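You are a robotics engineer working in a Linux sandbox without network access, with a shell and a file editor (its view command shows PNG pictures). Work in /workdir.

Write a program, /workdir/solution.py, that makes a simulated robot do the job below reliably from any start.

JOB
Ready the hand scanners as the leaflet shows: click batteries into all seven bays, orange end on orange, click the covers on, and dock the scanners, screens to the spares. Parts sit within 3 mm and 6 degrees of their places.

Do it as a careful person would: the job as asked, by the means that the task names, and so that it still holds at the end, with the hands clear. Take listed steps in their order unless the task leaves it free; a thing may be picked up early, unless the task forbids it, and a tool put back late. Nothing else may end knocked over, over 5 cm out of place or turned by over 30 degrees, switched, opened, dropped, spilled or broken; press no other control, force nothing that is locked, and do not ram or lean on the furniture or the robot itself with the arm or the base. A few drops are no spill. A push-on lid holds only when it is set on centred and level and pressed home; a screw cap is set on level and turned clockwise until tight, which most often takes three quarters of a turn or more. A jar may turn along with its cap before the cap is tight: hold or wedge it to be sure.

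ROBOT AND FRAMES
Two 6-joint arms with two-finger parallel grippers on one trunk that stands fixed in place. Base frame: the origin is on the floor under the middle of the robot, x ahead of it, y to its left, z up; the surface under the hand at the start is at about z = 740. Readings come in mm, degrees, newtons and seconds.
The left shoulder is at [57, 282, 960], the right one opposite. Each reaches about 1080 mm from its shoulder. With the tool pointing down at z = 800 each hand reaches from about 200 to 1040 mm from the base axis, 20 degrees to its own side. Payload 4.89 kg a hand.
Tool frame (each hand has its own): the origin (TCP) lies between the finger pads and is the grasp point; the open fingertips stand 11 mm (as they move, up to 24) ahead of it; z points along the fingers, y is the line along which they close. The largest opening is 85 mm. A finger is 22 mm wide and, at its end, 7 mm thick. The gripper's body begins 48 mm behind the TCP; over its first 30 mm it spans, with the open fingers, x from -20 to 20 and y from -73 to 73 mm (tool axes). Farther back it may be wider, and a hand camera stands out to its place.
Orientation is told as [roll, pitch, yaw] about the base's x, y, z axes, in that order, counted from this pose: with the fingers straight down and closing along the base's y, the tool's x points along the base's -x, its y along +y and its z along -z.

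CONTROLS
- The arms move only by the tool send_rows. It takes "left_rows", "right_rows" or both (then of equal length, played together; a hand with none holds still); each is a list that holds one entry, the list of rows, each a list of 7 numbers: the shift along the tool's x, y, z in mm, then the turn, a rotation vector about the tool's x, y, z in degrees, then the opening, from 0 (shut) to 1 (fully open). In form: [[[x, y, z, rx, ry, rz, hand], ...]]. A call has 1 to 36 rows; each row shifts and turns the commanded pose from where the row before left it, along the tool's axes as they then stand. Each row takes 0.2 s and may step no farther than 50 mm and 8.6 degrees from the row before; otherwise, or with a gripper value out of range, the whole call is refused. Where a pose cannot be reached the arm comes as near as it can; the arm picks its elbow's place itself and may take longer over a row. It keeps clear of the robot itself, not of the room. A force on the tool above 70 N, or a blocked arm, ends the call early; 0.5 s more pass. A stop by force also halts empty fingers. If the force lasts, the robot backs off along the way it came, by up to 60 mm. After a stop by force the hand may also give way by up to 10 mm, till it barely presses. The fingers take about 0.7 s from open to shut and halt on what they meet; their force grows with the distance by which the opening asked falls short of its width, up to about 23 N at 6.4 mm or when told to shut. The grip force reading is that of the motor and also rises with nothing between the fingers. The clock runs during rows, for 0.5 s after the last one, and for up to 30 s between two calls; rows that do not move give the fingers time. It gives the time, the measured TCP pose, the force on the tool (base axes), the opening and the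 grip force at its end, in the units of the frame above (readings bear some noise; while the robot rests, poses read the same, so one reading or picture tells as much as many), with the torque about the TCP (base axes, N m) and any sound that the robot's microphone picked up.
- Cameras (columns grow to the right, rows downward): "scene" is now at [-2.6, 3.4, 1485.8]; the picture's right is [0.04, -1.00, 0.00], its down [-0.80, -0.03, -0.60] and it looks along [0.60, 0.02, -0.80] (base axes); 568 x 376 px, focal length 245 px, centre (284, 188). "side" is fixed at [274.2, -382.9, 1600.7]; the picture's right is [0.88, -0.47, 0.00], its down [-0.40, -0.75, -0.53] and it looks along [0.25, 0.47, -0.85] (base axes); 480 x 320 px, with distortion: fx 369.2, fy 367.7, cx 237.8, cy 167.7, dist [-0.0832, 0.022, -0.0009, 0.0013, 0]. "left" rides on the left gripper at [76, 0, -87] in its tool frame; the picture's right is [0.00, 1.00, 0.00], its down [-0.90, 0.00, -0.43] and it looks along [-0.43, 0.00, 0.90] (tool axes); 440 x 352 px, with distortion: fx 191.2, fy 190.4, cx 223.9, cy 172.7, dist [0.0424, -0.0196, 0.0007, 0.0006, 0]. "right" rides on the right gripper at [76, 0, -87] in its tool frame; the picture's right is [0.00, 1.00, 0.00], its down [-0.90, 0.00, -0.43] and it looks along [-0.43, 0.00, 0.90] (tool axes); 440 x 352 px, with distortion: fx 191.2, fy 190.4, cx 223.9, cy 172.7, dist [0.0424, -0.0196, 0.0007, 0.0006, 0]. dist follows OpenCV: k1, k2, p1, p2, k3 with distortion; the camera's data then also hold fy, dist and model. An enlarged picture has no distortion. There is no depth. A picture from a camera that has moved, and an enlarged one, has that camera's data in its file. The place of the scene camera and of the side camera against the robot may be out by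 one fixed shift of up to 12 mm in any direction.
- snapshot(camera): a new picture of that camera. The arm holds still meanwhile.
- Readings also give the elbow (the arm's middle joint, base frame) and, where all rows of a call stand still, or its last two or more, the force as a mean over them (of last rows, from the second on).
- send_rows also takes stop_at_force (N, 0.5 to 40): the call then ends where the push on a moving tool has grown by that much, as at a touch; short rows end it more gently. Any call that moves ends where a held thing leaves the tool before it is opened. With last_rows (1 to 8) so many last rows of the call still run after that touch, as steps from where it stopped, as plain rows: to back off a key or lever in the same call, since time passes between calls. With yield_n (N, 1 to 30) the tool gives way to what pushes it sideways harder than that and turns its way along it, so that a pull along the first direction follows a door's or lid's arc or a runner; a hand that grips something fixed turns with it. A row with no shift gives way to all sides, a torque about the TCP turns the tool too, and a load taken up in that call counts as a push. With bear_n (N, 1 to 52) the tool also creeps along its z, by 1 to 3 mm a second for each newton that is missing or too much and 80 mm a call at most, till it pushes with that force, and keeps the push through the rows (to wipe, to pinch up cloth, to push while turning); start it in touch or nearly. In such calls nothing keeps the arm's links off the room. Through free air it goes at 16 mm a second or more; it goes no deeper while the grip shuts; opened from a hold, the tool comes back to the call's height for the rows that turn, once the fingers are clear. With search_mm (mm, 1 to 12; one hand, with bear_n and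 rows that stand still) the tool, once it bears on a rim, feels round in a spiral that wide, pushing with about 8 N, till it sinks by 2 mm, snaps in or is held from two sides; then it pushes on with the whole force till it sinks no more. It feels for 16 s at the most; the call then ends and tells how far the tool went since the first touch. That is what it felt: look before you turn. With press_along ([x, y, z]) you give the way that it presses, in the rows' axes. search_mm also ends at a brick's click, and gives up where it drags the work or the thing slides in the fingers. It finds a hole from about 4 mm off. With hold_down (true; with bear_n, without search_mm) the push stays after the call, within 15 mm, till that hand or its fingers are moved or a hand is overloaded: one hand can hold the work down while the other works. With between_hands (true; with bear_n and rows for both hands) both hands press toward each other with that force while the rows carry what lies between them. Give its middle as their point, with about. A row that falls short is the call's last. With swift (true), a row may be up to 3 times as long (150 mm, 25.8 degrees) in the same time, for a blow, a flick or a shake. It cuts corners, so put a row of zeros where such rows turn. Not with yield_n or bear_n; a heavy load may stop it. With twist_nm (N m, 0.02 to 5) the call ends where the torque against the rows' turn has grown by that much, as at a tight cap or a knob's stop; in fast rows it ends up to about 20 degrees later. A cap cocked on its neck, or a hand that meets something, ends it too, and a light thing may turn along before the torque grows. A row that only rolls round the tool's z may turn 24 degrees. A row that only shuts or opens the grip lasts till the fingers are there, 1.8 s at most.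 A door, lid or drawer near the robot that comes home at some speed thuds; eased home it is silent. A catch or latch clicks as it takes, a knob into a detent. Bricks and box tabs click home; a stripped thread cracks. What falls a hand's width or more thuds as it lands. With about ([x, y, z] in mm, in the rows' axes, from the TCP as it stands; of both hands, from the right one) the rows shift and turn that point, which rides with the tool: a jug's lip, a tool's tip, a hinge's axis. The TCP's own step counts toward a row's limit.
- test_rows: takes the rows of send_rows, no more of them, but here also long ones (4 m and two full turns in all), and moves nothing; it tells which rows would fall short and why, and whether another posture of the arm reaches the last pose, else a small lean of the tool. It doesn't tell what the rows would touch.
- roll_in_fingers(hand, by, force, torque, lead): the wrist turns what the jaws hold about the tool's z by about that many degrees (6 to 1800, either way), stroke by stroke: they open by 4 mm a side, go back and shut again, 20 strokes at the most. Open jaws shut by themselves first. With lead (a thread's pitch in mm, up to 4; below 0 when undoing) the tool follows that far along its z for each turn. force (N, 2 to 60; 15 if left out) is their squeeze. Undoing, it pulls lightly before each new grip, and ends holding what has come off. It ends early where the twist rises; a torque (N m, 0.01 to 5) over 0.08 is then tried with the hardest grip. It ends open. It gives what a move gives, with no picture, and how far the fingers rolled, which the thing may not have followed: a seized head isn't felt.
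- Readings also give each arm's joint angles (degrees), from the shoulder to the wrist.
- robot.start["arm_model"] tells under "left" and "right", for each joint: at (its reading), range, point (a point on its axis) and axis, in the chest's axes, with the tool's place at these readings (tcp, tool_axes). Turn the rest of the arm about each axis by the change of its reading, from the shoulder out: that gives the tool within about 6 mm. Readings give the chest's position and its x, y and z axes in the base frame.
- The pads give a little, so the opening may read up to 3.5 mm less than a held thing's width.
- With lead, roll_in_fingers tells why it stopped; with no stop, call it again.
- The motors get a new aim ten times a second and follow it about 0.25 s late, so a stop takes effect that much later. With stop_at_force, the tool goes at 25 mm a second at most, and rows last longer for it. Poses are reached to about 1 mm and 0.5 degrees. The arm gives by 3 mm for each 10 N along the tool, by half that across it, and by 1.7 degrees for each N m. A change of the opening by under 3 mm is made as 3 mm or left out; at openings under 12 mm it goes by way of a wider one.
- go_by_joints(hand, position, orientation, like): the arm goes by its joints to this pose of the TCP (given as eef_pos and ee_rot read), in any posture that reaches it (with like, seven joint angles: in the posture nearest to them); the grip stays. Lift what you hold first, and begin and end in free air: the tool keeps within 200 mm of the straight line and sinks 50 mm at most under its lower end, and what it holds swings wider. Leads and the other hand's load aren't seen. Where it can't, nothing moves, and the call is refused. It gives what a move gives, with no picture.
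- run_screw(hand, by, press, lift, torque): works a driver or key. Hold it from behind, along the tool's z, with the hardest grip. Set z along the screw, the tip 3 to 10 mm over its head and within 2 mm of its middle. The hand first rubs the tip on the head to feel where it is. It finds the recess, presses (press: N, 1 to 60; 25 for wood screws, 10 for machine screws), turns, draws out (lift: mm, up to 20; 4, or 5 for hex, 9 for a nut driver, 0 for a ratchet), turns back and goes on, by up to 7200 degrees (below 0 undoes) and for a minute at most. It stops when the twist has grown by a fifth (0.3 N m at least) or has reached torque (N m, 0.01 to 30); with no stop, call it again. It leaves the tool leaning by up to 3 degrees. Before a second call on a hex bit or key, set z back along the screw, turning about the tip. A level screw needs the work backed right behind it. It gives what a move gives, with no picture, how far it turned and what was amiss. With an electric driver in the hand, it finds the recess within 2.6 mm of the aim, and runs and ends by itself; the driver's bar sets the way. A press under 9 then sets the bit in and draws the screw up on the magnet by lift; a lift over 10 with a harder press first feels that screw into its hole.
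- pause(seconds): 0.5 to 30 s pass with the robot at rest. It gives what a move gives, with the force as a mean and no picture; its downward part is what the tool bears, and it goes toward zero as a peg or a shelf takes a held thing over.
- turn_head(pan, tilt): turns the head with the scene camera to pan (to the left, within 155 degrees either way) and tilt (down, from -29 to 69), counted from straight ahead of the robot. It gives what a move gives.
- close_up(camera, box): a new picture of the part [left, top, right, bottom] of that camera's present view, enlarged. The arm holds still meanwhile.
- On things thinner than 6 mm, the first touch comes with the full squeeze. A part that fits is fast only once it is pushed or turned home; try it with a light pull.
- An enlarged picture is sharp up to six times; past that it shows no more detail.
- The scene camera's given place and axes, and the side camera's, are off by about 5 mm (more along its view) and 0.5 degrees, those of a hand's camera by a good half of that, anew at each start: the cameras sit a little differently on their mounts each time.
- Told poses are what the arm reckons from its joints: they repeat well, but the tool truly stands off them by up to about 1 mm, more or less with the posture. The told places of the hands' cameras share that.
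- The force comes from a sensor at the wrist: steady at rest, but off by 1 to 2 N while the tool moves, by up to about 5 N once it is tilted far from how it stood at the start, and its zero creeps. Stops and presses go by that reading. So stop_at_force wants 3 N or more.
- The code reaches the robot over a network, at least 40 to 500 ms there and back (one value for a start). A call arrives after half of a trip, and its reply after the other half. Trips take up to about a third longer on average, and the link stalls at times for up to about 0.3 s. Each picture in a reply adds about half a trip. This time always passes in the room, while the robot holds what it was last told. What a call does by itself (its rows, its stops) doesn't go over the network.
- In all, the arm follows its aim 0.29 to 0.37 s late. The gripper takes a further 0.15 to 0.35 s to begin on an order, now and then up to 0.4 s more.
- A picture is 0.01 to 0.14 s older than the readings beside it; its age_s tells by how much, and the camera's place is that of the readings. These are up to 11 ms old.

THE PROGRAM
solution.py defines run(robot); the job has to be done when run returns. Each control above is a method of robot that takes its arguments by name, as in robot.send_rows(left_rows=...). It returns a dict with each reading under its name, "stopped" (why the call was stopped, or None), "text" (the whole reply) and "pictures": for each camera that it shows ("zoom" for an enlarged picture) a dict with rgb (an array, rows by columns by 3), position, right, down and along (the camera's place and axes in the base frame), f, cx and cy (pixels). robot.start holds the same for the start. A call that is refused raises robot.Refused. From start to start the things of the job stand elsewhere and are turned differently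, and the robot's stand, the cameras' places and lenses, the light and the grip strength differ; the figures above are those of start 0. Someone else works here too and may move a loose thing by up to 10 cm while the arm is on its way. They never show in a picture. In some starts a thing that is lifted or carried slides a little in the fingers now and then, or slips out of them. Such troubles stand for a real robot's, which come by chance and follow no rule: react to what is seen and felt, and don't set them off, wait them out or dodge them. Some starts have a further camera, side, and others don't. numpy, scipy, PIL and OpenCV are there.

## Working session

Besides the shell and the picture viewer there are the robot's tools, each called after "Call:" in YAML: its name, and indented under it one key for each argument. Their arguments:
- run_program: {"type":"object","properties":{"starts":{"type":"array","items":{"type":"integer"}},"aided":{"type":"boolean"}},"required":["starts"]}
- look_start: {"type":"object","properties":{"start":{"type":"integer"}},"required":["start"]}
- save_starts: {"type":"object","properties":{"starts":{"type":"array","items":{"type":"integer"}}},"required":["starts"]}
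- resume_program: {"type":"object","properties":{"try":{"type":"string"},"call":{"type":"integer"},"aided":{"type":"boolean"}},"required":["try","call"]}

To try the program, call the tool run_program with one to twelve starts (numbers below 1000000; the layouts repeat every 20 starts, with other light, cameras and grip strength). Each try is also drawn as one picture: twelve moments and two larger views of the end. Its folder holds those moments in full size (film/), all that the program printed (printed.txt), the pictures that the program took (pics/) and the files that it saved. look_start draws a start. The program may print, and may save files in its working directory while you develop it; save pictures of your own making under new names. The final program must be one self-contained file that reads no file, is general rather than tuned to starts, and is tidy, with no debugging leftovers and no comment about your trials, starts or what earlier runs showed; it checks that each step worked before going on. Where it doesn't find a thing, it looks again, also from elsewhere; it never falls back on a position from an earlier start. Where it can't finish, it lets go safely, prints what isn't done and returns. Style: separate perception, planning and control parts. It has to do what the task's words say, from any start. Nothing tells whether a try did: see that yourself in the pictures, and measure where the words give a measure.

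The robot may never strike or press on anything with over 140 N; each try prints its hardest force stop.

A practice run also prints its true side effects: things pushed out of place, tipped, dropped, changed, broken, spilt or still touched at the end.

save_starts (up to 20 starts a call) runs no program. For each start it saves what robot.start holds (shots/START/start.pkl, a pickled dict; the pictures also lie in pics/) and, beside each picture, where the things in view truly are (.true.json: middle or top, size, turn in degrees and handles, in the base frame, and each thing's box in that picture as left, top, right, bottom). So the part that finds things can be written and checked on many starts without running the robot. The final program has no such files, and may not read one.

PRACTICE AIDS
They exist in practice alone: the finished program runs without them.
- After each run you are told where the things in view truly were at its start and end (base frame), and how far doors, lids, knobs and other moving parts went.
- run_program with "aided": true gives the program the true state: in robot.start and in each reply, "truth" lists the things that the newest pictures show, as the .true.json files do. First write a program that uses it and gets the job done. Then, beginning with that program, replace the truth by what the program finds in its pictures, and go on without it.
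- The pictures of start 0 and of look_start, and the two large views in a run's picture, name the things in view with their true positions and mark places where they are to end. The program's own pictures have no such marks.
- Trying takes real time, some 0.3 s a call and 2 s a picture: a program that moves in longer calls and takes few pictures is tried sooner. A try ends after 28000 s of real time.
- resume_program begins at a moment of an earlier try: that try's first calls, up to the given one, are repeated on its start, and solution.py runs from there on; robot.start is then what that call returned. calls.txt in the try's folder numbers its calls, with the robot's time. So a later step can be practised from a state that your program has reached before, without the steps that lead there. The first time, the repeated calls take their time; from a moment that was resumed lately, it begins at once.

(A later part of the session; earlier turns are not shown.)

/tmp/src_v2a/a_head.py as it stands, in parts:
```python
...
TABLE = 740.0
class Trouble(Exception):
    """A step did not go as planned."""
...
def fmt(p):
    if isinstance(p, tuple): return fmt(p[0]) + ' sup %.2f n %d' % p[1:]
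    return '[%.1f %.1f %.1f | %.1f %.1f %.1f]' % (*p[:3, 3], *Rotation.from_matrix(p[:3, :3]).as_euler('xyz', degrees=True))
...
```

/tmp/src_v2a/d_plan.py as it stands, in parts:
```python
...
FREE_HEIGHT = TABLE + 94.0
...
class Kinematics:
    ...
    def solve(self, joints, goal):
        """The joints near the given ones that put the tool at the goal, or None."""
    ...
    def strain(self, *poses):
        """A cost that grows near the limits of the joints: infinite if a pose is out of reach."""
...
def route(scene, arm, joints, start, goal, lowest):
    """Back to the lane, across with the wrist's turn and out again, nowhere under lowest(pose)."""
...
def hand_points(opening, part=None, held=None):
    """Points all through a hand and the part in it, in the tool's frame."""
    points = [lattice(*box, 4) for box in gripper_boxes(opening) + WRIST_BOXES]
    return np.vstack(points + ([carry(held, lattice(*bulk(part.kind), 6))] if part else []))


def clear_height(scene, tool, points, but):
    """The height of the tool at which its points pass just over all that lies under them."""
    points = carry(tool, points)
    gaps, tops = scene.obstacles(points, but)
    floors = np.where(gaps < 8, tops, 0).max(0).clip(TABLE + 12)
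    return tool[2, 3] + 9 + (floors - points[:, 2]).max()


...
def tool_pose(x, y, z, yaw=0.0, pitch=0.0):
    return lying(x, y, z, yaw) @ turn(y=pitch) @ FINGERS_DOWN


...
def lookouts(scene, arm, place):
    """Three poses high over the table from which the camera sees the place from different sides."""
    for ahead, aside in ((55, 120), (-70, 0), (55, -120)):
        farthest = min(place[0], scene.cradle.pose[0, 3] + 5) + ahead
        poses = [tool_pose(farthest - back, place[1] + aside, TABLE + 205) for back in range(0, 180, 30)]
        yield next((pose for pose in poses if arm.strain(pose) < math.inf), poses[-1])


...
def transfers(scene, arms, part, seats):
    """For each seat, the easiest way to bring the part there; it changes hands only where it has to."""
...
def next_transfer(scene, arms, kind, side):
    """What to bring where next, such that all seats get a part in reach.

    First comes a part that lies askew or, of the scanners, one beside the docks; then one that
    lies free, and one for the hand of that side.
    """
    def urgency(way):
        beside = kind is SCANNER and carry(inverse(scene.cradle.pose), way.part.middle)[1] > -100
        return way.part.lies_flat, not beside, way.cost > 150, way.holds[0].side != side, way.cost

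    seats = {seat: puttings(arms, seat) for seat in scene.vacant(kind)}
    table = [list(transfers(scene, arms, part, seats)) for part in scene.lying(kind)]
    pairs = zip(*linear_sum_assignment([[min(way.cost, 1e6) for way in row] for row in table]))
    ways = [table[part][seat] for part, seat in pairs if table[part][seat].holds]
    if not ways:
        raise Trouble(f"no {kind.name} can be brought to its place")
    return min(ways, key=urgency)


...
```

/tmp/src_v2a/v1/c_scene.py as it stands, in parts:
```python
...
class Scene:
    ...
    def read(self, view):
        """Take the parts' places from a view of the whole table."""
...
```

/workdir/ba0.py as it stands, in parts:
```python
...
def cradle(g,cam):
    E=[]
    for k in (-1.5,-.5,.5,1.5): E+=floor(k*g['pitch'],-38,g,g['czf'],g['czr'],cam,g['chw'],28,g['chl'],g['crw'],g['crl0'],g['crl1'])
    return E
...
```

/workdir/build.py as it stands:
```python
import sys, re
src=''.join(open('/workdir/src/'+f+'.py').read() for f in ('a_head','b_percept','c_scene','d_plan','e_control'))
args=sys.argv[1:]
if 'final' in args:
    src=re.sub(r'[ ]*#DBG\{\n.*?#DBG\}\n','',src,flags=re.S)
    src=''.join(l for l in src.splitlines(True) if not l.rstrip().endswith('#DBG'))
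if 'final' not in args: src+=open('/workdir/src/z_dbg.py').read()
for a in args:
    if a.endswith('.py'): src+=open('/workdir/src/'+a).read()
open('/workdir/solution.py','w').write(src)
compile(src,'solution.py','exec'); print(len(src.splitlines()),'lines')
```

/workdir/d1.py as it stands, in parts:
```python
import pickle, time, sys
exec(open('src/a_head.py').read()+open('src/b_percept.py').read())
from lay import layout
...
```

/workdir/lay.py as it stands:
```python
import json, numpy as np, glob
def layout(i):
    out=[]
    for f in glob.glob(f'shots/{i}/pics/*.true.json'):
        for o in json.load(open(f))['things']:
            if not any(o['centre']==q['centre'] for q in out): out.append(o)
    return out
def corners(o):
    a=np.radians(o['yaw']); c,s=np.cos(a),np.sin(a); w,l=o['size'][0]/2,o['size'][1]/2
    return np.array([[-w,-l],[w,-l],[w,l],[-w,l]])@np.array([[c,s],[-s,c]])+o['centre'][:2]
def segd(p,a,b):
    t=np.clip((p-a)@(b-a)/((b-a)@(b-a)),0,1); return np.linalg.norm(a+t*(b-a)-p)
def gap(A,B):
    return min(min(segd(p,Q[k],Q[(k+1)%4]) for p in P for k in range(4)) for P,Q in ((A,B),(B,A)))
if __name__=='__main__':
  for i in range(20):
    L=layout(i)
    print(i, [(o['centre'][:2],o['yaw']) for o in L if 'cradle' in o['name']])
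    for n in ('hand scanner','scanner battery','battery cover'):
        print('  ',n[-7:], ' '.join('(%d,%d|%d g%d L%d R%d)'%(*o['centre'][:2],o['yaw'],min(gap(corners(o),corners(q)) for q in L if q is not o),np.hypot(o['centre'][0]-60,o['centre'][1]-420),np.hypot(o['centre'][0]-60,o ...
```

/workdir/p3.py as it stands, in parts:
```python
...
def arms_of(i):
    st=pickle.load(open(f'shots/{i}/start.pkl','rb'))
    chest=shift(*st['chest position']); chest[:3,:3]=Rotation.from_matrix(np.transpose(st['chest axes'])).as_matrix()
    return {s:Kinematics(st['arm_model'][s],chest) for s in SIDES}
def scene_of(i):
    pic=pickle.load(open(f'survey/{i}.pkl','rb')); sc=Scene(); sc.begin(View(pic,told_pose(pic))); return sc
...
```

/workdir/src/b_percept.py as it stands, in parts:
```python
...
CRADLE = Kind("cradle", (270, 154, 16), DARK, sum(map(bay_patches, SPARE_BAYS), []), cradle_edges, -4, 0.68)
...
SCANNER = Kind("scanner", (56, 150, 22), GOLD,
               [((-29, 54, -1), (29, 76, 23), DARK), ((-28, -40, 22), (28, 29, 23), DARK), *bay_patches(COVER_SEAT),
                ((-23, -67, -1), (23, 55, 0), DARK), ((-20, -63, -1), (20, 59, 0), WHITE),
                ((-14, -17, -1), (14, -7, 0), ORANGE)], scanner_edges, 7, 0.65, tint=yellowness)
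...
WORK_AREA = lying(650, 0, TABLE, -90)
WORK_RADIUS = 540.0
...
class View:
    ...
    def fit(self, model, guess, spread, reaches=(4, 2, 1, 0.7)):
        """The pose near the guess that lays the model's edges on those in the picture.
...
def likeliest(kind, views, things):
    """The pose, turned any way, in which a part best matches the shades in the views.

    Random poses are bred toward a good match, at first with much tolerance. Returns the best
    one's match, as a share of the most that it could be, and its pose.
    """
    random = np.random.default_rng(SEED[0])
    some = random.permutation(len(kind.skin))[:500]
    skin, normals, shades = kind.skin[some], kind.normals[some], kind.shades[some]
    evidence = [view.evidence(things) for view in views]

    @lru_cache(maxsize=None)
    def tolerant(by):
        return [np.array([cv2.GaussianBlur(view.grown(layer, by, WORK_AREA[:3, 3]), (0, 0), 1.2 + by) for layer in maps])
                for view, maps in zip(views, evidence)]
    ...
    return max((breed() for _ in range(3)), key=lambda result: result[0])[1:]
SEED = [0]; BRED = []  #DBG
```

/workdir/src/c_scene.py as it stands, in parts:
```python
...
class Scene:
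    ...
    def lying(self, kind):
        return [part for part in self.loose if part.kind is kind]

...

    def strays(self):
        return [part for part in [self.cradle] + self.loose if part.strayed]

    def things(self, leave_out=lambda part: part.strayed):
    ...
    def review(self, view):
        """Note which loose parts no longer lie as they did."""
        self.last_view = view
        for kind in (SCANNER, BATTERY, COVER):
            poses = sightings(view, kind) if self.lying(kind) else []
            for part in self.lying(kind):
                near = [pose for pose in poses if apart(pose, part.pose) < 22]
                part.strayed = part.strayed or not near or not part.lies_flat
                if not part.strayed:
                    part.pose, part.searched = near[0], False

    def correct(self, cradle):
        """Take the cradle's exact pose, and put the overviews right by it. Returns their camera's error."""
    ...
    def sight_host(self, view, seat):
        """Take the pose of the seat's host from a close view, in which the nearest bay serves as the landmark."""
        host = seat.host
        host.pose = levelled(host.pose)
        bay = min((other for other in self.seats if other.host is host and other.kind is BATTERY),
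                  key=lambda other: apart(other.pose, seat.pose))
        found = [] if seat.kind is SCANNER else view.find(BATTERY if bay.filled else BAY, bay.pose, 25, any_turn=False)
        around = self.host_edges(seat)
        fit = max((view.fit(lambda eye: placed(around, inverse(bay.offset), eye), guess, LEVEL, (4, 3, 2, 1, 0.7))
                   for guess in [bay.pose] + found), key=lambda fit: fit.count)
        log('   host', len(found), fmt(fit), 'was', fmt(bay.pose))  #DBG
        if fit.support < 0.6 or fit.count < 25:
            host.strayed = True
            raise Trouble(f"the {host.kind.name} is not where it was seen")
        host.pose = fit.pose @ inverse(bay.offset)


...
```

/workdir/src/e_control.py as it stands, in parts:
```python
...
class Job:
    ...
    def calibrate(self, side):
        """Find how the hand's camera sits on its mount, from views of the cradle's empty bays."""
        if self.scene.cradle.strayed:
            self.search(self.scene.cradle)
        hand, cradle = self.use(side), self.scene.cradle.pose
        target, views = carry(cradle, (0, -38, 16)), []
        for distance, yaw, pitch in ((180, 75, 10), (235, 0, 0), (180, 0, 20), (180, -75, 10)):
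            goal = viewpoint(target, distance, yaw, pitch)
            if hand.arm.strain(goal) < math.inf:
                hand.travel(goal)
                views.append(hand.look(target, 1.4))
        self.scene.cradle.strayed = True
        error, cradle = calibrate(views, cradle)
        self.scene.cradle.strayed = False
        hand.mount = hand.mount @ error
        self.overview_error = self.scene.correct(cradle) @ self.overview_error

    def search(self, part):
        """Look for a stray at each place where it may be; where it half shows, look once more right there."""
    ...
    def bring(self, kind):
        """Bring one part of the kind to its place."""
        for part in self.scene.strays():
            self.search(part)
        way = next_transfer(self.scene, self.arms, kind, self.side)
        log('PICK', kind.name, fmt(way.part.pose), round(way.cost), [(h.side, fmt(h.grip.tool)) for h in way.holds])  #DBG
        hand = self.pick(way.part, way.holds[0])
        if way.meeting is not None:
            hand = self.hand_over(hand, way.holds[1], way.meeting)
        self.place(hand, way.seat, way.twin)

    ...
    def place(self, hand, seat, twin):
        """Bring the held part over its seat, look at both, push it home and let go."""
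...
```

```bash
cd /workdir && python3 - <<'EOF'
import re
def sub(path, a, b):
    s=open(path).read(); assert s.count(a)==1,(path,a,s.count(a)); open(path,'w').write(s.replace(a,b))
sub('src/b_percept.py','np.random.default_rng(SEED[0])','np.random.default_rng()')
sub('src/b_percept.py','SEED = [0]; BRED = []  #DBG','SEED = [0]; BRED = []  #DBG')
sub('src/c_scene.py','''    def strays(self):
        return [part for part in [self.cradle] + self.loose if part.strayed]
''','''    def strays(self, *kinds):
        return [part for part in [self.cradle] + self.loose if part.strayed and part.kind in kinds]
''')
sub('src/c_scene.py','''        if fit.support < 0.6 or fit.count < 25:
            host.strayed = True
            raise''','''        host.strayed = fit.support < 0.6 or fit.count < 25
        if host.strayed:
            raise''')
sub('src/d_plan.py','''        poses = [tool_pose(farthest - back, place[1] + aside, TABLE + 205) for back in range(0, 180, 30)]
        yield next((pose for pose in poses if arm.strain(pose) < math.inf), poses[-1])
''','''        poses = [tool_pose(max(farthest - back, 300), place[1] + aside, TABLE + 205) for back in range(0, 180, 30)]
        yield next((pose for pose in poses if arm.strain(pose) < math.inf), poses[-1])
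''')
sub('src/d_plan.py','''    table = [list(transfers(scene, arms, part, seats)) for part in scene.lying(kind)]
    pairs = zip(*linear_sum_assignment([[min(way.cost, 1e6) for way in row] for row in table]))
    ways = [table[part][seat] for part, seat in pairs if table[part][seat].holds]
    if not ways:
        raise Trouble(f"no {kind.name} can be brought to its place")
''','''    table = [list(transfers(scene, arms, part, seats)) for part in scene.lying(kind) if not part.strayed]
    if not table:
        raise Trouble(f"a {kind.name} is not to be found")
    pairs = zip(*linear_sum_assignment([[min(way.cost, 1e6) for way in row] for row in table]))
    ways = [table[part][seat] for part, seat in pairs if table[part][seat].holds]
    if not ways:
        raise Trouble(f"no {kind.name} can be brought to its place")
''')
sub('src/e_control.py','''            if not part.strayed:
                return
        raise Trouble(f"a {part.kind.name} is not to be found")
''','''            if not part.strayed:
                return
''')
sub('src/e_control.py','''        if self.scene.cradle.strayed:
            self.search(self.scene.cradle)
''','''        for part in self.scene.strays(CRADLE):
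            self.search(part)
''')
sub('src/e_control.py','''        """Bring one part of the kind to its place."""
        for part in self.scene.strays():
''','''        """Bring one part of the kind to its place. One that stays lost has to wait: it may lie under another."""
        for part in self.scene.strays(CRADLE, SCANNER, kind):
''')
EOF
cat p3.py; cat h.py
```

```text
exec(open('h.py').read())
from lay import layout
names={'cradle':'charging cradle','scanner':'hand scanner','battery':'scanner battery','cover':'battery cover'}
def arms_of(i):
    st=pickle.load(open(f'shots/{i}/start.pkl','rb'))
    chest=shift(*st['chest position']); chest[:3,:3]=Rotation.from_matrix(np.transpose(st['chest axes'])).as_matrix()
    return {s:Kinematics(st['arm_model'][s],chest) for s in SIDES}
def scene_of(i):
    pic=pickle.load(open(f'survey/{i}.pkl','rb')); sc=Scene(); sc.begin(View(pic,told_pose(pic))); return sc
if __name__=='__main__':
  for i in map(int,sys.argv[1:]):
    t=time.time(); sc=scene_of(i); arms=arms_of(i); t1=time.time()
    cv2.imwrite(f'tmp/fg{i:02d}.png',np.where((sc.foreign_gaps<0)[...,None],(0,0,255),sc.first_view.image[...,::-1]).astype(np.uint8)[::3,::3])
    out=[]; side='right'
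    for kind in (BATTERY,COVER,SCANNER):
        while sc.vacant(kind):
            w=next_transfer(sc,arms,kind,side); side=w.holds[-1].side
            out.append(''.join(h.side[0] for h in w.holds)+('*' if w.holds[0].grip.cost>=50 else '')+str(round(w.cost))+(f'@{carry(w.meeting,kind.middle)[2]-TABLE:.0f}' if w.meeting is not None else ''))
            w.seat.filled=True; w.part.pose=w.seat.pose; sc.loose.remove(w.part)
    print(i,len(sc.spots),' '.join(out),'| %.0f %.0f s'%(t1-t,time.time()-t1),flush=True)
import pickle, time, sys, os, glob, re
os.makedirs('/workdir/tmp',exist_ok=True); os.chdir('/workdir/tmp'); sys.path.insert(0,'/workdir')
exec(''.join(open('../src/'+f+'.py').read() for f in ('a_head','b_percept','c_scene','d_plan')))
os.chdir('/workdir')
def load(f):
    p=pickle.load(open(f,'rb'))
    if 'tool' in p: return p,View(p,p['tool']@p['mount'],[(p['tool'],*b) for b in gripper_boxes(p['w'])])
    return p,View(p,p['error']@told_pose(p))
def parse(s):
    a=[float(x) for x in re.findall(r'-?\d+\.\d+',s)[:6]]; P=shift(*a[:3]); P[:3,:3]=Rotation.from_euler('xyz',a[3:],degrees=True).as_matrix(); return P
def draw(v,model,pose,reach=1.0,sc=2):
    im=cv2.resize(v.image.astype(np.uint8)[:,:,::-1],None,fx=sc,fy=sc,interpolation=cv2.INTER_CUBIC)
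    rows=np.array(model(carry(inverse(pose),v.pose[:3,3]))); P=carry(pose,rows[:,:3]); ok=v.sees(P)
    for p,o in zip(v.project(P),ok): cv2.circle(im,tuple(np.round((p+.5)*sc-.5).astype(int).tolist()),2,(0,255,0) if o else (255,0,255),-1)
    for p in v.marks(model,pose,reach).pixels: cv2.circle(im,tuple(np.round((p+.5)*sc-.5).astype(int).tolist()),1,(0,0,255),-1)
    return im
```

```bash
cd /workdir && cat > t9.py <<'EOF'
import sys
a=sys.argv[1:]; sys.argv=['x']; __name__='m'
exec(open('p3.py').read())
PARKED = {"left": tool_pose(400, 640, 1020), "right": tool_pose(400, -640, 1020)}
for i in map(int,a):
    sc=scene_of(i); arms=arms_of(i); print(i, fmt(sc.cradle.pose))
    pts=hand_points(85)
    for x in range(1000,150,-80):
        row=''
        for y in range(480,-481,-80):
            place=np.array([x,y,752.]); 
            if np.linalg.norm(place-WORK_AREA[:3,3])>WORK_RADIUS: row+='  '; continue
            side='left' if y>0 else 'right'; arm=arms[side]; at=PARKED[side]; j=arm.solve(arm.rest,at); ok=0
            try:
                for goal in lookouts(sc,arm,place):
                    for p in route(sc,arm,j,at,goal,lambda p:max(clear_height(sc,p,pts,None),FREE_HEIGHT))[::3]+[goal]: j=arm.solve(j,p)
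                    at=goal; ok+=1
            except Trouble: pass
            row+=str(ok)+' '
        print(x,row)
EOF
python3 t9.py 13 4
```

```text
13 [723.8 61.6 740.0 | 0.0 0.0 -96.0]
1000   3 3 3 3 3 3 3 3 3 3 3   
920   3 3 3 3 3 3 3 3 3 3 3   
840 3 3 3 3 3 3 3 3 3 3 3 3 3 
760 3 3 3 3 3 3 3 3 3 3 3 3 3 
680 3 3 3 3 3 3 3 3 3 3 3 3 3 
600 3 3 3 3 3 3 3 3 3 3 3 3 3 
520 3 3 3 3 3 3 3 3 3 3 3 3 3 
440 3 3 3 3 3 3 3 3 3 3 3 3 3 
360   3 3 3 3 3 3 3 3 3 3 3   
280     3 3 3 3 3 3 3 3 3     
200       3 3 3 3 3 3 3       
4 [732.3 -23.9 740.1 | 0.0 -0.0 -84.8]
1000   3 3 3 3 3 3 3 3 3 3 3   
920   3 3 3 3 3 3 3 3 3 3 3   
840 3 3 3 3 3 3 3 3 3 3 3 3 3 
760 3 3 3 3 3 3 3 3 3 3 3 3 3 
680 3 3 3 3 3 3 3 3 3 3 3 3 3 
600 3 3 3 3 3 3 3 3 3 3 3 3 3 
520 3 3 3 3 3 3 3 3 3 3 3 3 3 
440 3 3 3 3 3 3 3 3 3 3 3 3 3 
360   3 3 3 3 3 3 3 3 3 3 3   
280     3 3 3 3 3 3 3 3 3     
200       3 3 3 3 3 3 3       
```

```bash
cd /workdir && (python3 p3.py 0 1 2 3 4 5 6 7 8 9 > tmp/p3a.txt 2>&1 & python3 p3.py 10 11 12 13 14 15 16 17 18 19 > tmp/p3b.txt 2>&1; wait; cat tmp/p3a.txt tmp/p3b.txt)
```

```text
0 0 r38 r40 r42 r43 r44 l34 l41 l*115 l119 r36 rl359@94 rl361@94 rl369@94 | 7 9 s
1 0 r25 r35 r37 r37 l32 l35 l44 l30 r24 r34 lr364@94 rl367@94 lr365@94 | 7 10 s
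2 0 r31 r31 r37 r38 r61 l31 l34 l39 l47 r27 rl363@94 lr365@94 lr375@94 | 7 11 s
3 0 r32 r32 r37 r*90 l33 l35 l60 l40 r25 r44 rl359@94 lr378@94 rl363@94 | 7 9 s
4 0 r28 r29 r50 l30 l38 l41 l53 l33 l40 r31 rl362@94 lr361@94 lr375@94 | 7 13 s
5 0 r24 r33 r44 r46 l30 l30 l40 l40 l44 r31 rl370@102 lr360@94 lr362@94 | 7 12 s
6 0 r26 r48 r*110 l33 l34 l38 l39 l45 l74 r41 rl368@94 rl363@94 rl439@94 | 7 8 s
7 0 r32 r35 r45 r60 r63 l32 l43 l38 l44 r23 rl368@94 lr366@90 rl370@94 | 7 11 s
8 0 r29 r35 r53 l31 l40 l41 l52 l36 l57 r34 lr380@94 rl360@94 rl366@94 | 7 9 s
9 0 r35 r40 r41 r51 l27 l32 l37 l30 l42 r29 rl372@105 lr360@94 lr363@94 | 7 11 s
10 0 r32 r36 r45 r45 r52 l31 l40 l39 r29 r53 rl368@94 lr375@94 rl380@105 | 7 13 s
11 0 r30 r33 r43 r64 l26 l40 l44 l46 l126 r24 rl367@105 lr357@94 lr374@94 | 7 12 s
12 0 r24 r53 l29 l35 l36 l38 l73 l46 l*93 r27 rl359@94 lr386@94 rl362@94 | 7 10 s
13 0 r31 r33 r35 r37 r41 l39 l56 l39 r24 r38 rl355@94 lr380@94 rl361@94 | 7 11 s
14 0 r29 r32 r34 r49 r58 l33 l39 l34 l46 l*96 rl364@94 rl365@94 rl373@94 | 7 11 s
15 0 r29 r40 r44 r45 r134 l34 l43 l25 l30 l36 lr362@90 rl369@90 lr372@90 | 7 11 s
16 0 r30 r37 r41 r49 r50 l36 l62 l27 l37 r29 rl368@102 lr439@94 lr595@94 | 7 10 s
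17 0 r30 r41 r52 l26 l33 l39 l57 l29 l*83 r27 lr351@94 lr362@94 lr366@94 | 7 12 s
18 0 r26 r33 r45 r58 l34 l35 l38 l51 r41 r45 rl373@94 rl365@94 rl380@94 | 7 11 s
19 0 r31 r56 l34 l34 l51 l51 l61 l25 l40 r35 lr395@101 rl376@105 lr374@94 | 6 10 s
```

```bash
cd /workdir && python3 build.py && ls runs | tail -3 && du -sh runs && df -h /workdir | tail -1
```

```text
1590 lines
017_start31
017_start32
017_start33
2.5G	runs
/dev/vda        252G  4.4G   77G   6% /
```

Call:
run_program:
  starts: [34,35,36,37,38,39,44,45,47,48]

```text
start 34: the program ran to its end; ended at 627 s after 261 calls; force stops 0; side effects: none; picture: runs/018_start34/film.png
truly, at the start (base frame, mm): charging cradle middle [696.0, -2.0, 762.0], turned -98.0 degrees; hand scanner middle [506.0, 323.0, 751.0], turned 84.0 degrees; hand scanner middle [483.0, 185.0, 751.0], turned -102.0 degrees; hand scanner middle [505.0, 72.0, 751.0], turned -102.0 degrees; scanner battery middle [513.0, -12.0, 746.0], turned 99.0 degrees; scanner battery middle [445.0, -220.0, 746.0], turned -125.0 degrees; scanner battery middle [639.0, -203.0, 746.0], turned -176.0 degrees; scanner battery middle [523.0, -258.0, 746.0], turned 8.0 degrees; scanner battery middle [546.0, -178.0, 746.0], turned 155.0 degrees; scanner battery middle [795.0, -246.0, 746.0], turned -72.0 degrees; scanner battery middle [709.0, -255.0, 746.0], turned -3.0 degrees; battery cover middle [683.0, 339.0, 746.0], turned -108.0 degrees; battery cover middle [761.0, 188.0, 746.0], turned 86.0 degrees; battery cover middle [437.0, -73.0, 746.0], turned -4.0 degrees; bearing block middle [511.0, 410.0, 751.0], turned -92.0 degrees; bearing block middle [567.0, 410.0, 751.0], turned -90.0 degrees
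truly, at the end (base frame, mm): charging cradle middle [696.0, -3.0, 762.0], turned -98.0 degrees; hand scanner middle [756.0, 80.0, 831.0], turned 82.0 degrees; hand scanner middle [743.0, -10.0, 831.0], turned 82.0 degrees; hand scanner middle [730.0, -99.0, 831.0], turned 82.0 degrees; scanner battery middle [756.0, -12.0, 827.0], turned 82.0 degrees; scanner battery middle [673.0, 98.0, 763.0], turned -98.0 degrees; scanner battery middle [769.0, 78.0, 827.0], turned 82.0 degrees; scanner battery middle [743.0, -101.0, 827.0], turned 82.0 degrees; scanner battery middle [664.0, 35.0, 763.0], turned -98.0 degrees; scanner battery middle [654.0, -29.0, 763.0], turned -98.0 degrees; scanner battery middle [645.0, -92.0, 763.0], turned -99.0 degrees; battery cover middle [773.0, 78.0, 827.0], turned -98.0 degrees; battery cover middle [747.0, -101.0, 827.0], turned -98.0 degrees; battery cover middle [760.0, -12.0, 827.0], turned 82.0 degrees; guide rail middle [447.0, 720.0, 751.0], turned -90.0 degrees; short divider middle [559.0, -655.0, 775.0], turned -90.0 degrees

start 35: the program ran to its end; ended at 741 s after 351 calls; force stops 0; side effects: none; picture: runs/018_start35/film.png
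truly, at the start (base frame, mm): charging cradle middle [794.0, -52.0, 762.0], turned -92.0 degrees; hand scanner middle [612.0, 234.0, 751.0], turned -95.0 degrees; hand scanner middle [594.0, 128.0, 751.0], turned -68.0 degrees; hand scanner middle [598.0, 20.0, 751.0], turned -89.0 degrees; scanner battery middle [616.0, -56.0, 746.0], turned -14.0 degrees; scanner battery middle [769.0, -279.0, 746.0], turned -66.0 degrees; scanner battery middle [541.0, -298.0, 746.0], turned -178.0 degrees; scanner battery middle [685.0, -362.0, 746.0], turned 171.0 degrees; scanner battery middle [522.0, -158.0, 746.0], turned 11.0 degrees; scanner battery middle [655.0, -281.0, 746.0], turned -90.0 degrees; scanner battery middle [920.0, -248.0, 746.0], turned 138.0 degrees; battery cover middle [824.0, 185.0, 746.0], turned 152.0 degrees; battery cover middle [746.0, 288.0, 746.0], turned -153.0 degrees; battery cover middle [534.0, -65.0, 746.0], turned -129.0 degrees; bearing block middle [611.0, 360.0, 751.0], turned -92.0 degrees; bearing block middle [555.0, 360.0, 751.0], turned -87.0 degrees
truly, at the end (base frame, mm): charging cradle middle [794.0, -52.0, 762.0], turned -92.0 degrees; hand scanner middle [842.0, -54.0, 831.0], turned 88.0 degrees; hand scanner middle [845.0, 36.0, 831.0], turned 88.0 degrees; hand scanner middle [838.0, -143.0, 831.0], turned 88.0 degrees; scanner battery middle [760.0, 45.0, 763.0], turned -93.0 degrees; scanner battery middle [755.0, -82.0, 763.0], turned -92.0 degrees; scanner battery middle [852.0, -144.0, 827.0], turned 88.0 degrees; scanner battery middle [753.0, -146.0, 763.0], turned -92.0 degrees; scanner battery middle [858.0, 35.0, 827.0], turned 88.0 degrees; scanner battery middle [758.0, -19.0, 763.0], turned -93.0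 degrees; scanner battery middle [855.0, -54.0, 827.0], turned 88.0 degrees; battery cover middle [862.0, 35.0, 827.0], turned 88.0 degrees; battery cover middle [859.0, -55.0, 827.0], turned 88.0 degrees; battery cover middle [855.0, -144.0, 827.0], turned -92.0 degrees; guide rail middle [547.0, 670.0, 751.0], turned -90.0 degrees; guide rail middle [613.0, 670.0, 751.0], turned -90.0 degrees
Trouble: the battery slipped out of the right hand.
Trouble: the battery slipped out of the right hand.
Trouble: the battery slipped out of the left hand.
Trouble: the scanner slipped out of the right hand.
solution.py:840: UserWarning: Gimbal lock detected. Setting third angle to zero since it is not possible to uniquely determine all angles.
  log('   held', fmt(Fit(inverse(tool) @ best.pose @ held, *best[1:])), 'moved', np.round(difference(tool, best.pose), 1).tolist())  #DBG

start 36: the program ran to its end; ended at 708 s after 296 calls; force stops 0; side effects: none; picture: runs/018_start36/film.png
truly, at the start (base frame, mm): charging cradle middle [709.0, -108.0, 762.0], turned -92.0 degrees; hand scanner middle [471.0, 187.0, 751.0], turned -175.0 degrees; hand scanner middle [476.0, 56.0, 751.0], turned -95.0 degrees; hand scanner middle [513.0, -23.0, 751.0], turned -89.0 degrees; scanner battery middle [775.0, -301.0, 746.0], turned 43.0 degrees; scanner battery middle [445.0, -370.0, 746.0], turned 62.0 degrees; scanner battery middle [554.0, -247.0, 746.0], turned -71.0 degrees; scanner battery middle [590.0, -419.0, 746.0], turned -4.0 degrees; scanner battery middle [704.0, -384.0, 746.0], turned -39.0 degrees; scanner battery middle [423.0, -265.0, 746.0], turned -178.0 degrees; scanner battery middle [658.0, -300.0, 746.0], turned 70.0 degrees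; battery cover middle [611.0, 88.0, 746.0], turned -128.0 degrees; battery cover middle [636.0, 188.0, 746.0], turned -67.0 degrees; battery cover middle [499.0, -152.0, 746.0], turned -134.0 degrees; red end stop middle [635.0, 330.0, 771.0], turned 0.0 degrees; bearing block middle [567.0, 310.0, 751.0], turned -90.0 degrees
truly, at the end (base frame, mm): charging cradle middle [709.0, -108.0, 762.0], turned -93.0 degrees; hand scanner middle [761.0, -21.0, 831.0], turned 88.0 degrees; hand scanner middle [757.0, -111.0, 831.0], turned 87.0 degrees; hand scanner middle [753.0, -201.0, 831.0], turned 88.0 degrees; scanner battery middle [774.0, -22.0, 827.0], turned 88.0 degrees; scanner battery middle [676.0, -11.0, 763.0], turned -93.0 degrees; scanner battery middle [673.0, -75.0, 763.0], turned -92.0 degrees; scanner battery middle [670.0, -139.0, 763.0], turned -93.0 degrees; scanner battery middle [667.0, -203.0, 763.0], turned -93.0 degrees; scanner battery middle [766.0, -202.0, 827.0], turned 88.0 degrees; scanner battery middle [770.0, -111.0, 827.0], turned 87.0 degrees; battery cover middle [774.0, -111.0, 827.0], turned -93.0 degrees; battery cover middle [778.0, -22.0, 827.0], turned -92.0 degrees; battery cover middle [770.0, -202.0, 827.0], turned 88.0 degrees; guide rail middle [447.0, 620.0, 751.0], turned -90.0 degrees; guide rail middle [513.0, 620.0, 751.0], turned -90.0 degrees
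Trouble: the cover does not go home.

start 37: the program ran to its end; ended at 575 s after 254 calls; force stops 0; side effects: none; picture: runs/018_start37/film.png
truly, at the start (base frame, mm): charging cradle middle [660.0, -75.0, 762.0], turned -89.0 degrees; hand scanner middle [461.0, 100.0, 751.0], turned -146.0 degrees; hand scanner middle [697.0, 200.0, 751.0], turned 170.0 degrees; hand scanner middle [452.0, -23.0, 751.0], turned -88.0 degrees; scanner battery middle [375.0, -353.0, 746.0], turned 148.0 degrees; scanner battery middle [516.0, -104.0, 746.0], turned -29.0 degrees; scanner battery middle [646.0, -290.0, 746.0], turned -118.0 degrees; scanner battery middle [553.0, -316.0, 746.0], turned 40.0 degrees; scanner battery middle [468.0, -218.0, 746.0], turned -70.0 degrees; scanner battery middle [479.0, -294.0, 746.0], turned -17.0 degrees; scanner battery middle [607.0, -395.0, 746.0], turned 100.0 degrees; battery cover middle [589.0, 119.0, 746.0], turned 102.0 degrees; battery cover middle [572.0, 257.0, 746.0], turned -87.0 degrees; battery cover middle [409.0, -133.0, 746.0], turned -131.0 degrees; red end stop middle [585.0, 330.0, 771.0], turned 0.0 degrees; bearing block middle [517.0, 310.0, 751.0], turned -90.0 degrees
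truly, at the end (base frame, mm): charging cradle middle [659.0, -75.0, 762.0], turned -89.0 degrees; hand scanner middle [706.0, -73.0, 831.0], turned 91.0 degrees; hand scanner middle [705.0, 16.0, 831.0], turned 91.0 degrees; hand scanner middle [708.0, -163.0, 831.0], turned 91.0 degrees; scanner battery middle [719.0, 16.0, 827.0], turned 91.0 degrees; scanner battery middle [620.0, 21.0, 763.0], turned -89.0 degrees; scanner battery middle [624.0, -171.0, 763.0], turned -89.0 degrees; scanner battery middle [622.0, -107.0, 763.0], turned -89.0 degrees; scanner battery middle [722.0, -163.0, 827.0], turned 91.0 degrees; scanner battery middle [621.0, -43.0, 763.0], turned -89.0 degrees; scanner battery middle [720.0, -73.0, 827.0], turned 91.0 degrees; battery cover middle [723.0, -73.0, 827.0], turned 91.0 degrees; battery cover middle [722.0, 16.0, 827.0], turned 91.0 degrees; battery cover middle [725.0, -163.0, 827.0], turned 91.0 degrees; guide rail middle [397.0, 620.0, 751.0], turned -90.0 degrees; guide rail middle [463.0, 620.0, 751.0], turned -90.0 degrees

start 38: the program ran to its end; ended at 713 s after 293 calls; force stops 0; side effects: none; picture: runs/018_start38/film.png
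truly, at the start (base frame, mm): charging cradle middle [659.0, 50.0, 762.0], turned -88.0 degrees; hand scanner middle [436.0, 353.0, 751.0], turned -108.0 degrees; hand scanner middle [462.0, 192.0, 751.0], turned -14.0 degrees; hand scanner middle [467.0, 47.0, 751.0], turned 89.0 degrees; scanner battery middle [495.0, -29.0, 746.0], turned 68.0 degrees; scanner battery middle [688.0, -181.0, 746.0], turned 45.0 degrees; scanner battery middle [497.0, -235.0, 746.0], turned -28.0 degrees; scanner battery middle [605.0, -136.0, 746.0], turned -121.0 degrees; scanner battery middle [395.0, -65.0, 746.0], turned 54.0 degrees; scanner battery middle [488.0, -102.0, 746.0], turned 172.0 degrees; scanner battery middle [417.0, -215.0, 746.0], turned 14.0 degrees; battery cover middle [589.0, 246.0, 746.0], turned -89.0 degrees; battery cover middle [606.0, 365.0, 746.0], turned -77.0 degrees; battery cover middle [580.0, -221.0, 746.0], turned -176.0 degrees; track thumb nut middle [659.0, 460.0, 756.0], turned -90.0 degrees; red end stop middle [585.0, 480.0, 771.0], turned 0.0 degrees
truly, at the end (base frame, mm): charging cradle middle [630.0, 57.0, 762.0], turned -85.0 degrees; hand scanner middle [668.0, 150.0, 831.0], turned 96.0 degrees; hand scanner middle [677.0, 61.0, 831.0], turned 95.0 degrees; hand scanner middle [686.0, -28.0, 831.0], turned 95.0 degrees; scanner battery middle [589.0, 85.0, 763.0], turned -84.0 degrees; scanner battery middle [682.0, 152.0, 827.0], turned 96.0 degrees; scanner battery middle [595.0, 21.0, 763.0], turned -85.0 degrees; scanner battery middle [602.0, -42.0, 763.0], turned -84.0 degrees; scanner battery middle [690.0, 62.0, 827.0], turned 95.0 degrees; scanner battery middle [583.0, 149.0, 763.0], turned -85.0 degrees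; scanner battery middle [699.0, -27.0, 827.0], turned 95.0 degrees; battery cover middle [685.0, 152.0, 827.0], turned 96.0 degrees; battery cover middle [694.0, 62.0, 827.0], turned -85.0 degrees; battery cover middle [703.0, -26.0, 827.0], turned 95.0 degrees; short divider middle [509.0, -605.0, 775.0], turned -90.0 degrees; bearing block middle [405.0, 570.0, 751.0], turned -93.0 degrees
Trouble: the cradle is not where it was seen.
Trouble: the cover is not where it was seen.

start 39: the program ran to its end; ended at 631 s after 252 calls; force stops 0; side effects: none; picture: runs/018_start39/film.png
truly, at the start (base frame, mm): charging cradle middle [652.0, -81.0, 762.0], turned -92.0 degrees; hand scanner middle [741.0, 236.0, 751.0], turned 173.0 degrees; hand scanner middle [428.0, 244.0, 751.0], turned 83.0 degrees; hand scanner middle [435.0, 102.0, 751.0], turned 6.0 degrees; scanner battery middle [385.0, -360.0, 746.0], turned -96.0 degrees; scanner battery middle [512.0, -230.0, 746.0], turned -73.0 degrees; scanner battery middle [476.0, -329.0, 746.0], turned -96.0 degrees; scanner battery middle [703.0, -316.0, 746.0], turned -118.0 degrees; scanner battery middle [586.0, -302.0, 746.0], turned 68.0 degrees; scanner battery middle [372.0, -163.0, 746.0], turned -35.0 degrees; scanner battery middle [398.0, -286.0, 746.0], turned 8.0 degrees; battery cover middle [649.0, 130.0, 746.0], turned 51.0 degrees; battery cover middle [648.0, 253.0, 746.0], turned -56.0 degrees; battery cover middle [393.0, -59.0, 746.0], turned -57.0 degrees; scanner leaflet middle [886.0, -106.0, 873.0], turned -88.0 degrees; red end stop middle [585.0, 380.0, 771.0], turned 0.0 degrees
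truly, at the end (base frame, mm): charging cradle middle [652.0, -82.0, 762.0], turned -92.0 degrees; hand scanner middle [703.0, 6.0, 831.0], turned 88.0 degrees; hand scanner middle [700.0, -83.0, 831.0], turned 88.0 degrees; hand scanner middle [696.0, -173.0, 831.0], turned 88.0 degrees; scanner battery middle [616.0, -48.0, 763.0], turned -92.0 degrees; scanner battery middle [613.0, -112.0, 763.0], turned -92.0 degrees; scanner battery middle [716.0, 6.0, 827.0], turned 88.0 degrees; scanner battery middle [611.0, -176.0, 763.0], turned -92.0 degrees; scanner battery middle [713.0, -83.0, 827.0], turned 88.0 degrees; scanner battery middle [618.0, 16.0, 763.0], turned -92.0 degrees; scanner battery middle [710.0, -174.0, 827.0], turned 88.0 degrees; battery cover middle [717.0, -84.0, 827.0], turned -92.0 degrees; battery cover middle [720.0, 6.0, 827.0], turned 88.0 degrees; battery cover middle [713.0, -174.0, 827.0], turned 88.0 degrees; guide rail middle [397.0, 670.0, 751.0], turned -90.0 degrees; short divider middle [509.0, -705.0, 775.0], turned -90.0 degrees

start 44: the program ran to its end; ended at 621 s after 260 calls; force stops 0; side effects: none; picture: runs/018_start44/film.png
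truly, at the start (base frame, mm): charging cradle middle [726.0, -25.0, 762.0], turned -85.0 degrees; hand scanner middle [527.0, 281.0, 751.0], turned -116.0 degrees; hand scanner middle [501.0, 151.0, 751.0], turned -90.0 degrees; hand scanner middle [523.0, 59.0, 751.0], turned -89.0 degrees; scanner battery middle [537.0, -111.0, 746.0], turned -111.0 degrees; scanner battery middle [647.0, -251.0, 746.0], turned -19.0 degrees; scanner battery middle [546.0, -278.0, 746.0], turned -111.0 degrees; scanner battery middle [760.0, -227.0, 746.0], turned -25.0 degrees; scanner battery middle [558.0, -213.0, 746.0], turned -97.0 degrees; scanner battery middle [429.0, -148.0, 746.0], turned 148.0 degrees; scanner battery middle [457.0, -251.0, 746.0], turned 129.0 degrees; battery cover middle [530.0, -26.0, 746.0], turned 135.0 degrees; battery cover middle [658.0, 219.0, 746.0], turned 168.0 degrees; battery cover middle [436.0, -61.0, 746.0], turned 88.0 degrees; red end stop middle [635.0, 430.0, 771.0], turned 0.0 degrees; bearing block middle [567.0, 410.0, 751.0], turned -90.0 degrees
truly, at the end (base frame, mm): charging cradle middle [726.0, -25.0, 762.0], turned -85.0 degrees; hand scanner middle [772.0, -22.0, 831.0], turned 94.0 degrees; hand scanner middle [765.0, 67.0, 831.0], turned 95.0 degrees; hand scanner middle [781.0, -112.0, 831.0], turned 95.0 degrees; scanner battery middle [680.0, 67.0, 763.0], turned -85.0 degrees; scanner battery middle [696.0, -124.0, 763.0], turned -85.0 degrees; scanner battery middle [779.0, 69.0, 827.0], turned 95.0 degrees; scanner battery middle [691.0, -60.0, 763.0], turned -85.0 degrees; scanner battery middle [686.0, 3.0, 763.0], turned -86.0 degrees; scanner battery middle [786.0, -21.0, 827.0], turned 94.0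 degrees; scanner battery middle [794.0, -111.0, 827.0], turned 95.0 degrees; battery cover middle [782.0, 69.0, 827.0], turned -85.0 degrees; battery cover middle [789.0, -20.0, 827.0], turned -86.0 degrees; battery cover middle [798.0, -110.0, 827.0], turned -85.0 degrees; guide rail middle [447.0, 720.0, 751.0], turned -90.0 degrees; short divider middle [559.0, -655.0, 775.0], turned -90.0 degrees

start 45: the program ran to its end; ended at 600 s after 262 calls; force stops 0; side effects: none; picture: runs/018_start45/film.png
truly, at the start (base frame, mm): charging cradle middle [707.0, -58.0, 762.0], turned -80.0 degrees; hand scanner middle [486.0, 239.0, 751.0], turned 153.0 degrees; hand scanner middle [509.0, 104.0, 751.0], turned -87.0 degrees; hand scanner middle [486.0, 9.0, 751.0], turned -94.0 degrees; scanner battery middle [742.0, -258.0, 746.0], turned 170.0 degrees; scanner battery middle [440.0, -91.0, 746.0], turned -117.0 degrees; scanner battery middle [569.0, -288.0, 746.0], turned -44.0 degrees; scanner battery middle [651.0, -284.0, 746.0], turned 138.0 degrees; scanner battery middle [456.0, -270.0, 746.0], turned -129.0 degrees; scanner battery middle [548.0, -73.0, 746.0], turned 94.0 degrees; scanner battery middle [539.0, -160.0, 746.0], turned -92.0 degrees; battery cover middle [773.0, 142.0, 746.0], turned 80.0 degrees; battery cover middle [614.0, 249.0, 746.0], turned 74.0 degrees; battery cover middle [659.0, 146.0, 746.0], turned -115.0 degrees; bearing block middle [511.0, 360.0, 751.0], turned -92.0 degrees; bearing block middle [567.0, 360.0, 751.0], turned -90.0 degrees
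truly, at the end (base frame, mm): charging cradle middle [707.0, -59.0, 762.0], turned -80.0 degrees; hand scanner middle [739.0, 39.0, 831.0], turned 100.0 degrees; hand scanner middle [754.0, -51.0, 831.0], turned 100.0 degrees; hand scanner middle [770.0, -139.0, 831.0], turned 100.0 degrees; scanner battery middle [687.0, -160.0, 763.0], turned -80.0 degrees; scanner battery middle [783.0, -137.0, 827.0], turned 100.0 degrees; scanner battery middle [767.0, -49.0, 827.0], turned 100.0 degrees; scanner battery middle [676.0, -96.0, 763.0], turned -80.0 degrees; scanner battery middle [665.0, -33.0, 763.0], turned -80.0 degrees; scanner battery middle [752.0, 41.0, 827.0], turned 100.0 degrees; scanner battery middle [654.0, 30.0, 763.0], turned -80.0 degrees; battery cover middle [786.0, -137.0, 827.0], turned -80.0 degrees; battery cover middle [756.0, 42.0, 827.0], turned -80.0 degrees; battery cover middle [771.0, -48.0, 827.0], turned -80.0 degrees; guide rail middle [447.0, 670.0, 751.0], turned -90.0 degrees; guide rail middle [513.0, 670.0, 751.0], turned -90.0 degrees
Trouble: the left hand missed the battery.

start 47: the program ran to its end; ended at 591 s after 256 calls; force stops 0; side effects: none; picture: runs/018_start47/film.png
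truly, at the start (base frame, mm): charging cradle middle [741.0, 10.0, 762.0], turned -85.0 degrees; hand scanner middle [527.0, 245.0, 751.0], turned -82.0 degrees; hand scanner middle [545.0, 161.0, 751.0], turned -92.0 degrees; hand scanner middle [547.0, 76.0, 751.0], turned -91.0 degrees; scanner battery middle [581.0, -312.0, 746.0], turned -173.0 degrees; scanner battery middle [582.0, -89.0, 746.0], turned -83.0 degrees; scanner battery middle [633.0, -214.0, 746.0], turned -12.0 degrees; scanner battery middle [794.0, -261.0, 746.0], turned -26.0 degrees; scanner battery middle [498.0, -231.0, 746.0], turned -130.0 degrees; scanner battery middle [484.0, -316.0, 746.0], turned 41.0 degrees; scanner battery middle [663.0, -315.0, 746.0], turned 98.0 degrees; battery cover middle [823.0, 219.0, 746.0], turned -86.0 degrees; battery cover middle [668.0, 342.0, 746.0], turned -1.0 degrees; battery cover middle [579.0, -7.0, 746.0], turned -107.0 degrees; bearing block middle [505.0, 410.0, 751.0], turned -87.0 degrees; bearing block middle [561.0, 410.0, 751.0], turned -92.0 degrees
truly, at the end (base frame, mm): charging cradle middle [742.0, 11.0, 762.0], turned -85.0 degrees; hand scanner middle [780.0, 105.0, 831.0], turned 95.0 degrees; hand scanner middle [789.0, 15.0, 831.0], turned 95.0 degrees; hand scanner middle [797.0, -74.0, 831.0], turned 95.0 degrees; scanner battery middle [810.0, -73.0, 827.0], turned 95.0 degrees; scanner battery middle [695.0, 103.0, 763.0], turned -85.0 degrees; scanner battery middle [707.0, -25.0, 763.0], turned -85.0 degrees; scanner battery middle [713.0, -89.0, 763.0], turned -85.0 degrees; scanner battery middle [701.0, 39.0, 763.0], turned -84.0 degrees; scanner battery middle [803.0, 16.0, 827.0], turned 95.0 degrees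; scanner battery middle [794.0, 106.0, 827.0], turned 95.0 degrees; battery cover middle [806.0, 17.0, 827.0], turned 95.0 degrees; battery cover middle [797.0, 106.0, 827.0], turned -85.0 degrees; battery cover middle [814.0, -72.0, 827.0], turned 95.0 degrees; guide rail middle [497.0, 720.0, 751.0], turned -90.0 degrees; bearing block middle [505.0, 520.0, 751.0], turned -93.0 degrees

start 48: the program ran to its end; ended at 592 s after 281 calls; force stops 0; side effects: none; picture: runs/018_start48/film.png
truly, at the start (base frame, mm): charging cradle middle [642.0, 77.0, 762.0], turned -96.0 degrees; hand scanner middle [580.0, 400.0, 751.0], turned 92.0 degrees; hand scanner middle [458.0, 280.0, 751.0], turned -82.0 degrees; hand scanner middle [450.0, 123.0, 751.0], turned -97.0 degrees; scanner battery middle [500.0, -76.0, 746.0], turned -6.0 degrees; scanner battery middle [592.0, -174.0, 746.0], turned 87.0 degrees; scanner battery middle [488.0, -210.0, 746.0], turned -115.0 degrees; scanner battery middle [669.0, -124.0, 746.0], turned -91.0 degrees; scanner battery middle [568.0, -107.0, 746.0], turned 92.0 degrees; scanner battery middle [407.0, -111.0, 746.0], turned -99.0 degrees; scanner battery middle [369.0, -183.0, 746.0], turned -123.0 degrees; battery cover middle [715.0, 283.0, 746.0], turned -17.0 degrees; battery cover middle [591.0, 295.0, 746.0], turned -29.0 degrees; battery cover middle [404.0, -19.0, 746.0], turned -137.0 degrees; track thumb nut middle [659.0, 510.0, 756.0], turned -90.0 degrees; scanner leaflet middle [868.0, 180.0, 873.0], turned -92.0 degrees
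truly, at the end (base frame, mm): charging cradle middle [642.0, 77.0, 762.0], turned -96.0 degrees; hand scanner middle [689.0, 73.0, 831.0], turned 84.0 degrees; hand scanner middle [698.0, 162.0, 831.0], turned 84.0 degrees; hand scanner middle [679.0, -18.0, 831.0], turned 84.0 degrees; scanner battery middle [693.0, -19.0, 827.0], turned 84.0 degrees; scanner battery middle [712.0, 161.0, 827.0], turned 84.0 degrees; scanner battery middle [594.0, -15.0, 763.0], turned -96.0 degrees; scanner battery middle [601.0, 49.0, 763.0], turned -96.0 degrees; scanner battery middle [703.0, 71.0, 827.0], turned 84.0 degrees; scanner battery middle [614.0, 176.0, 763.0], turned -96.0 degrees; scanner battery middle [608.0, 113.0, 763.0], turned -96.0 degrees; battery cover middle [706.0, 71.0, 827.0], turned -96.0 degrees; battery cover middle [715.0, 160.0, 827.0], turned 84.0 degrees; battery cover middle [696.0, -20.0, 827.0], turned -96.0 degrees; bearing block middle [405.0, 620.0, 751.0], turned -93.0 degrees; bearing block middle [461.0, 620.0, 751.0], turned -91.0 degrees
Trouble: the cover is not where it was seen.
```

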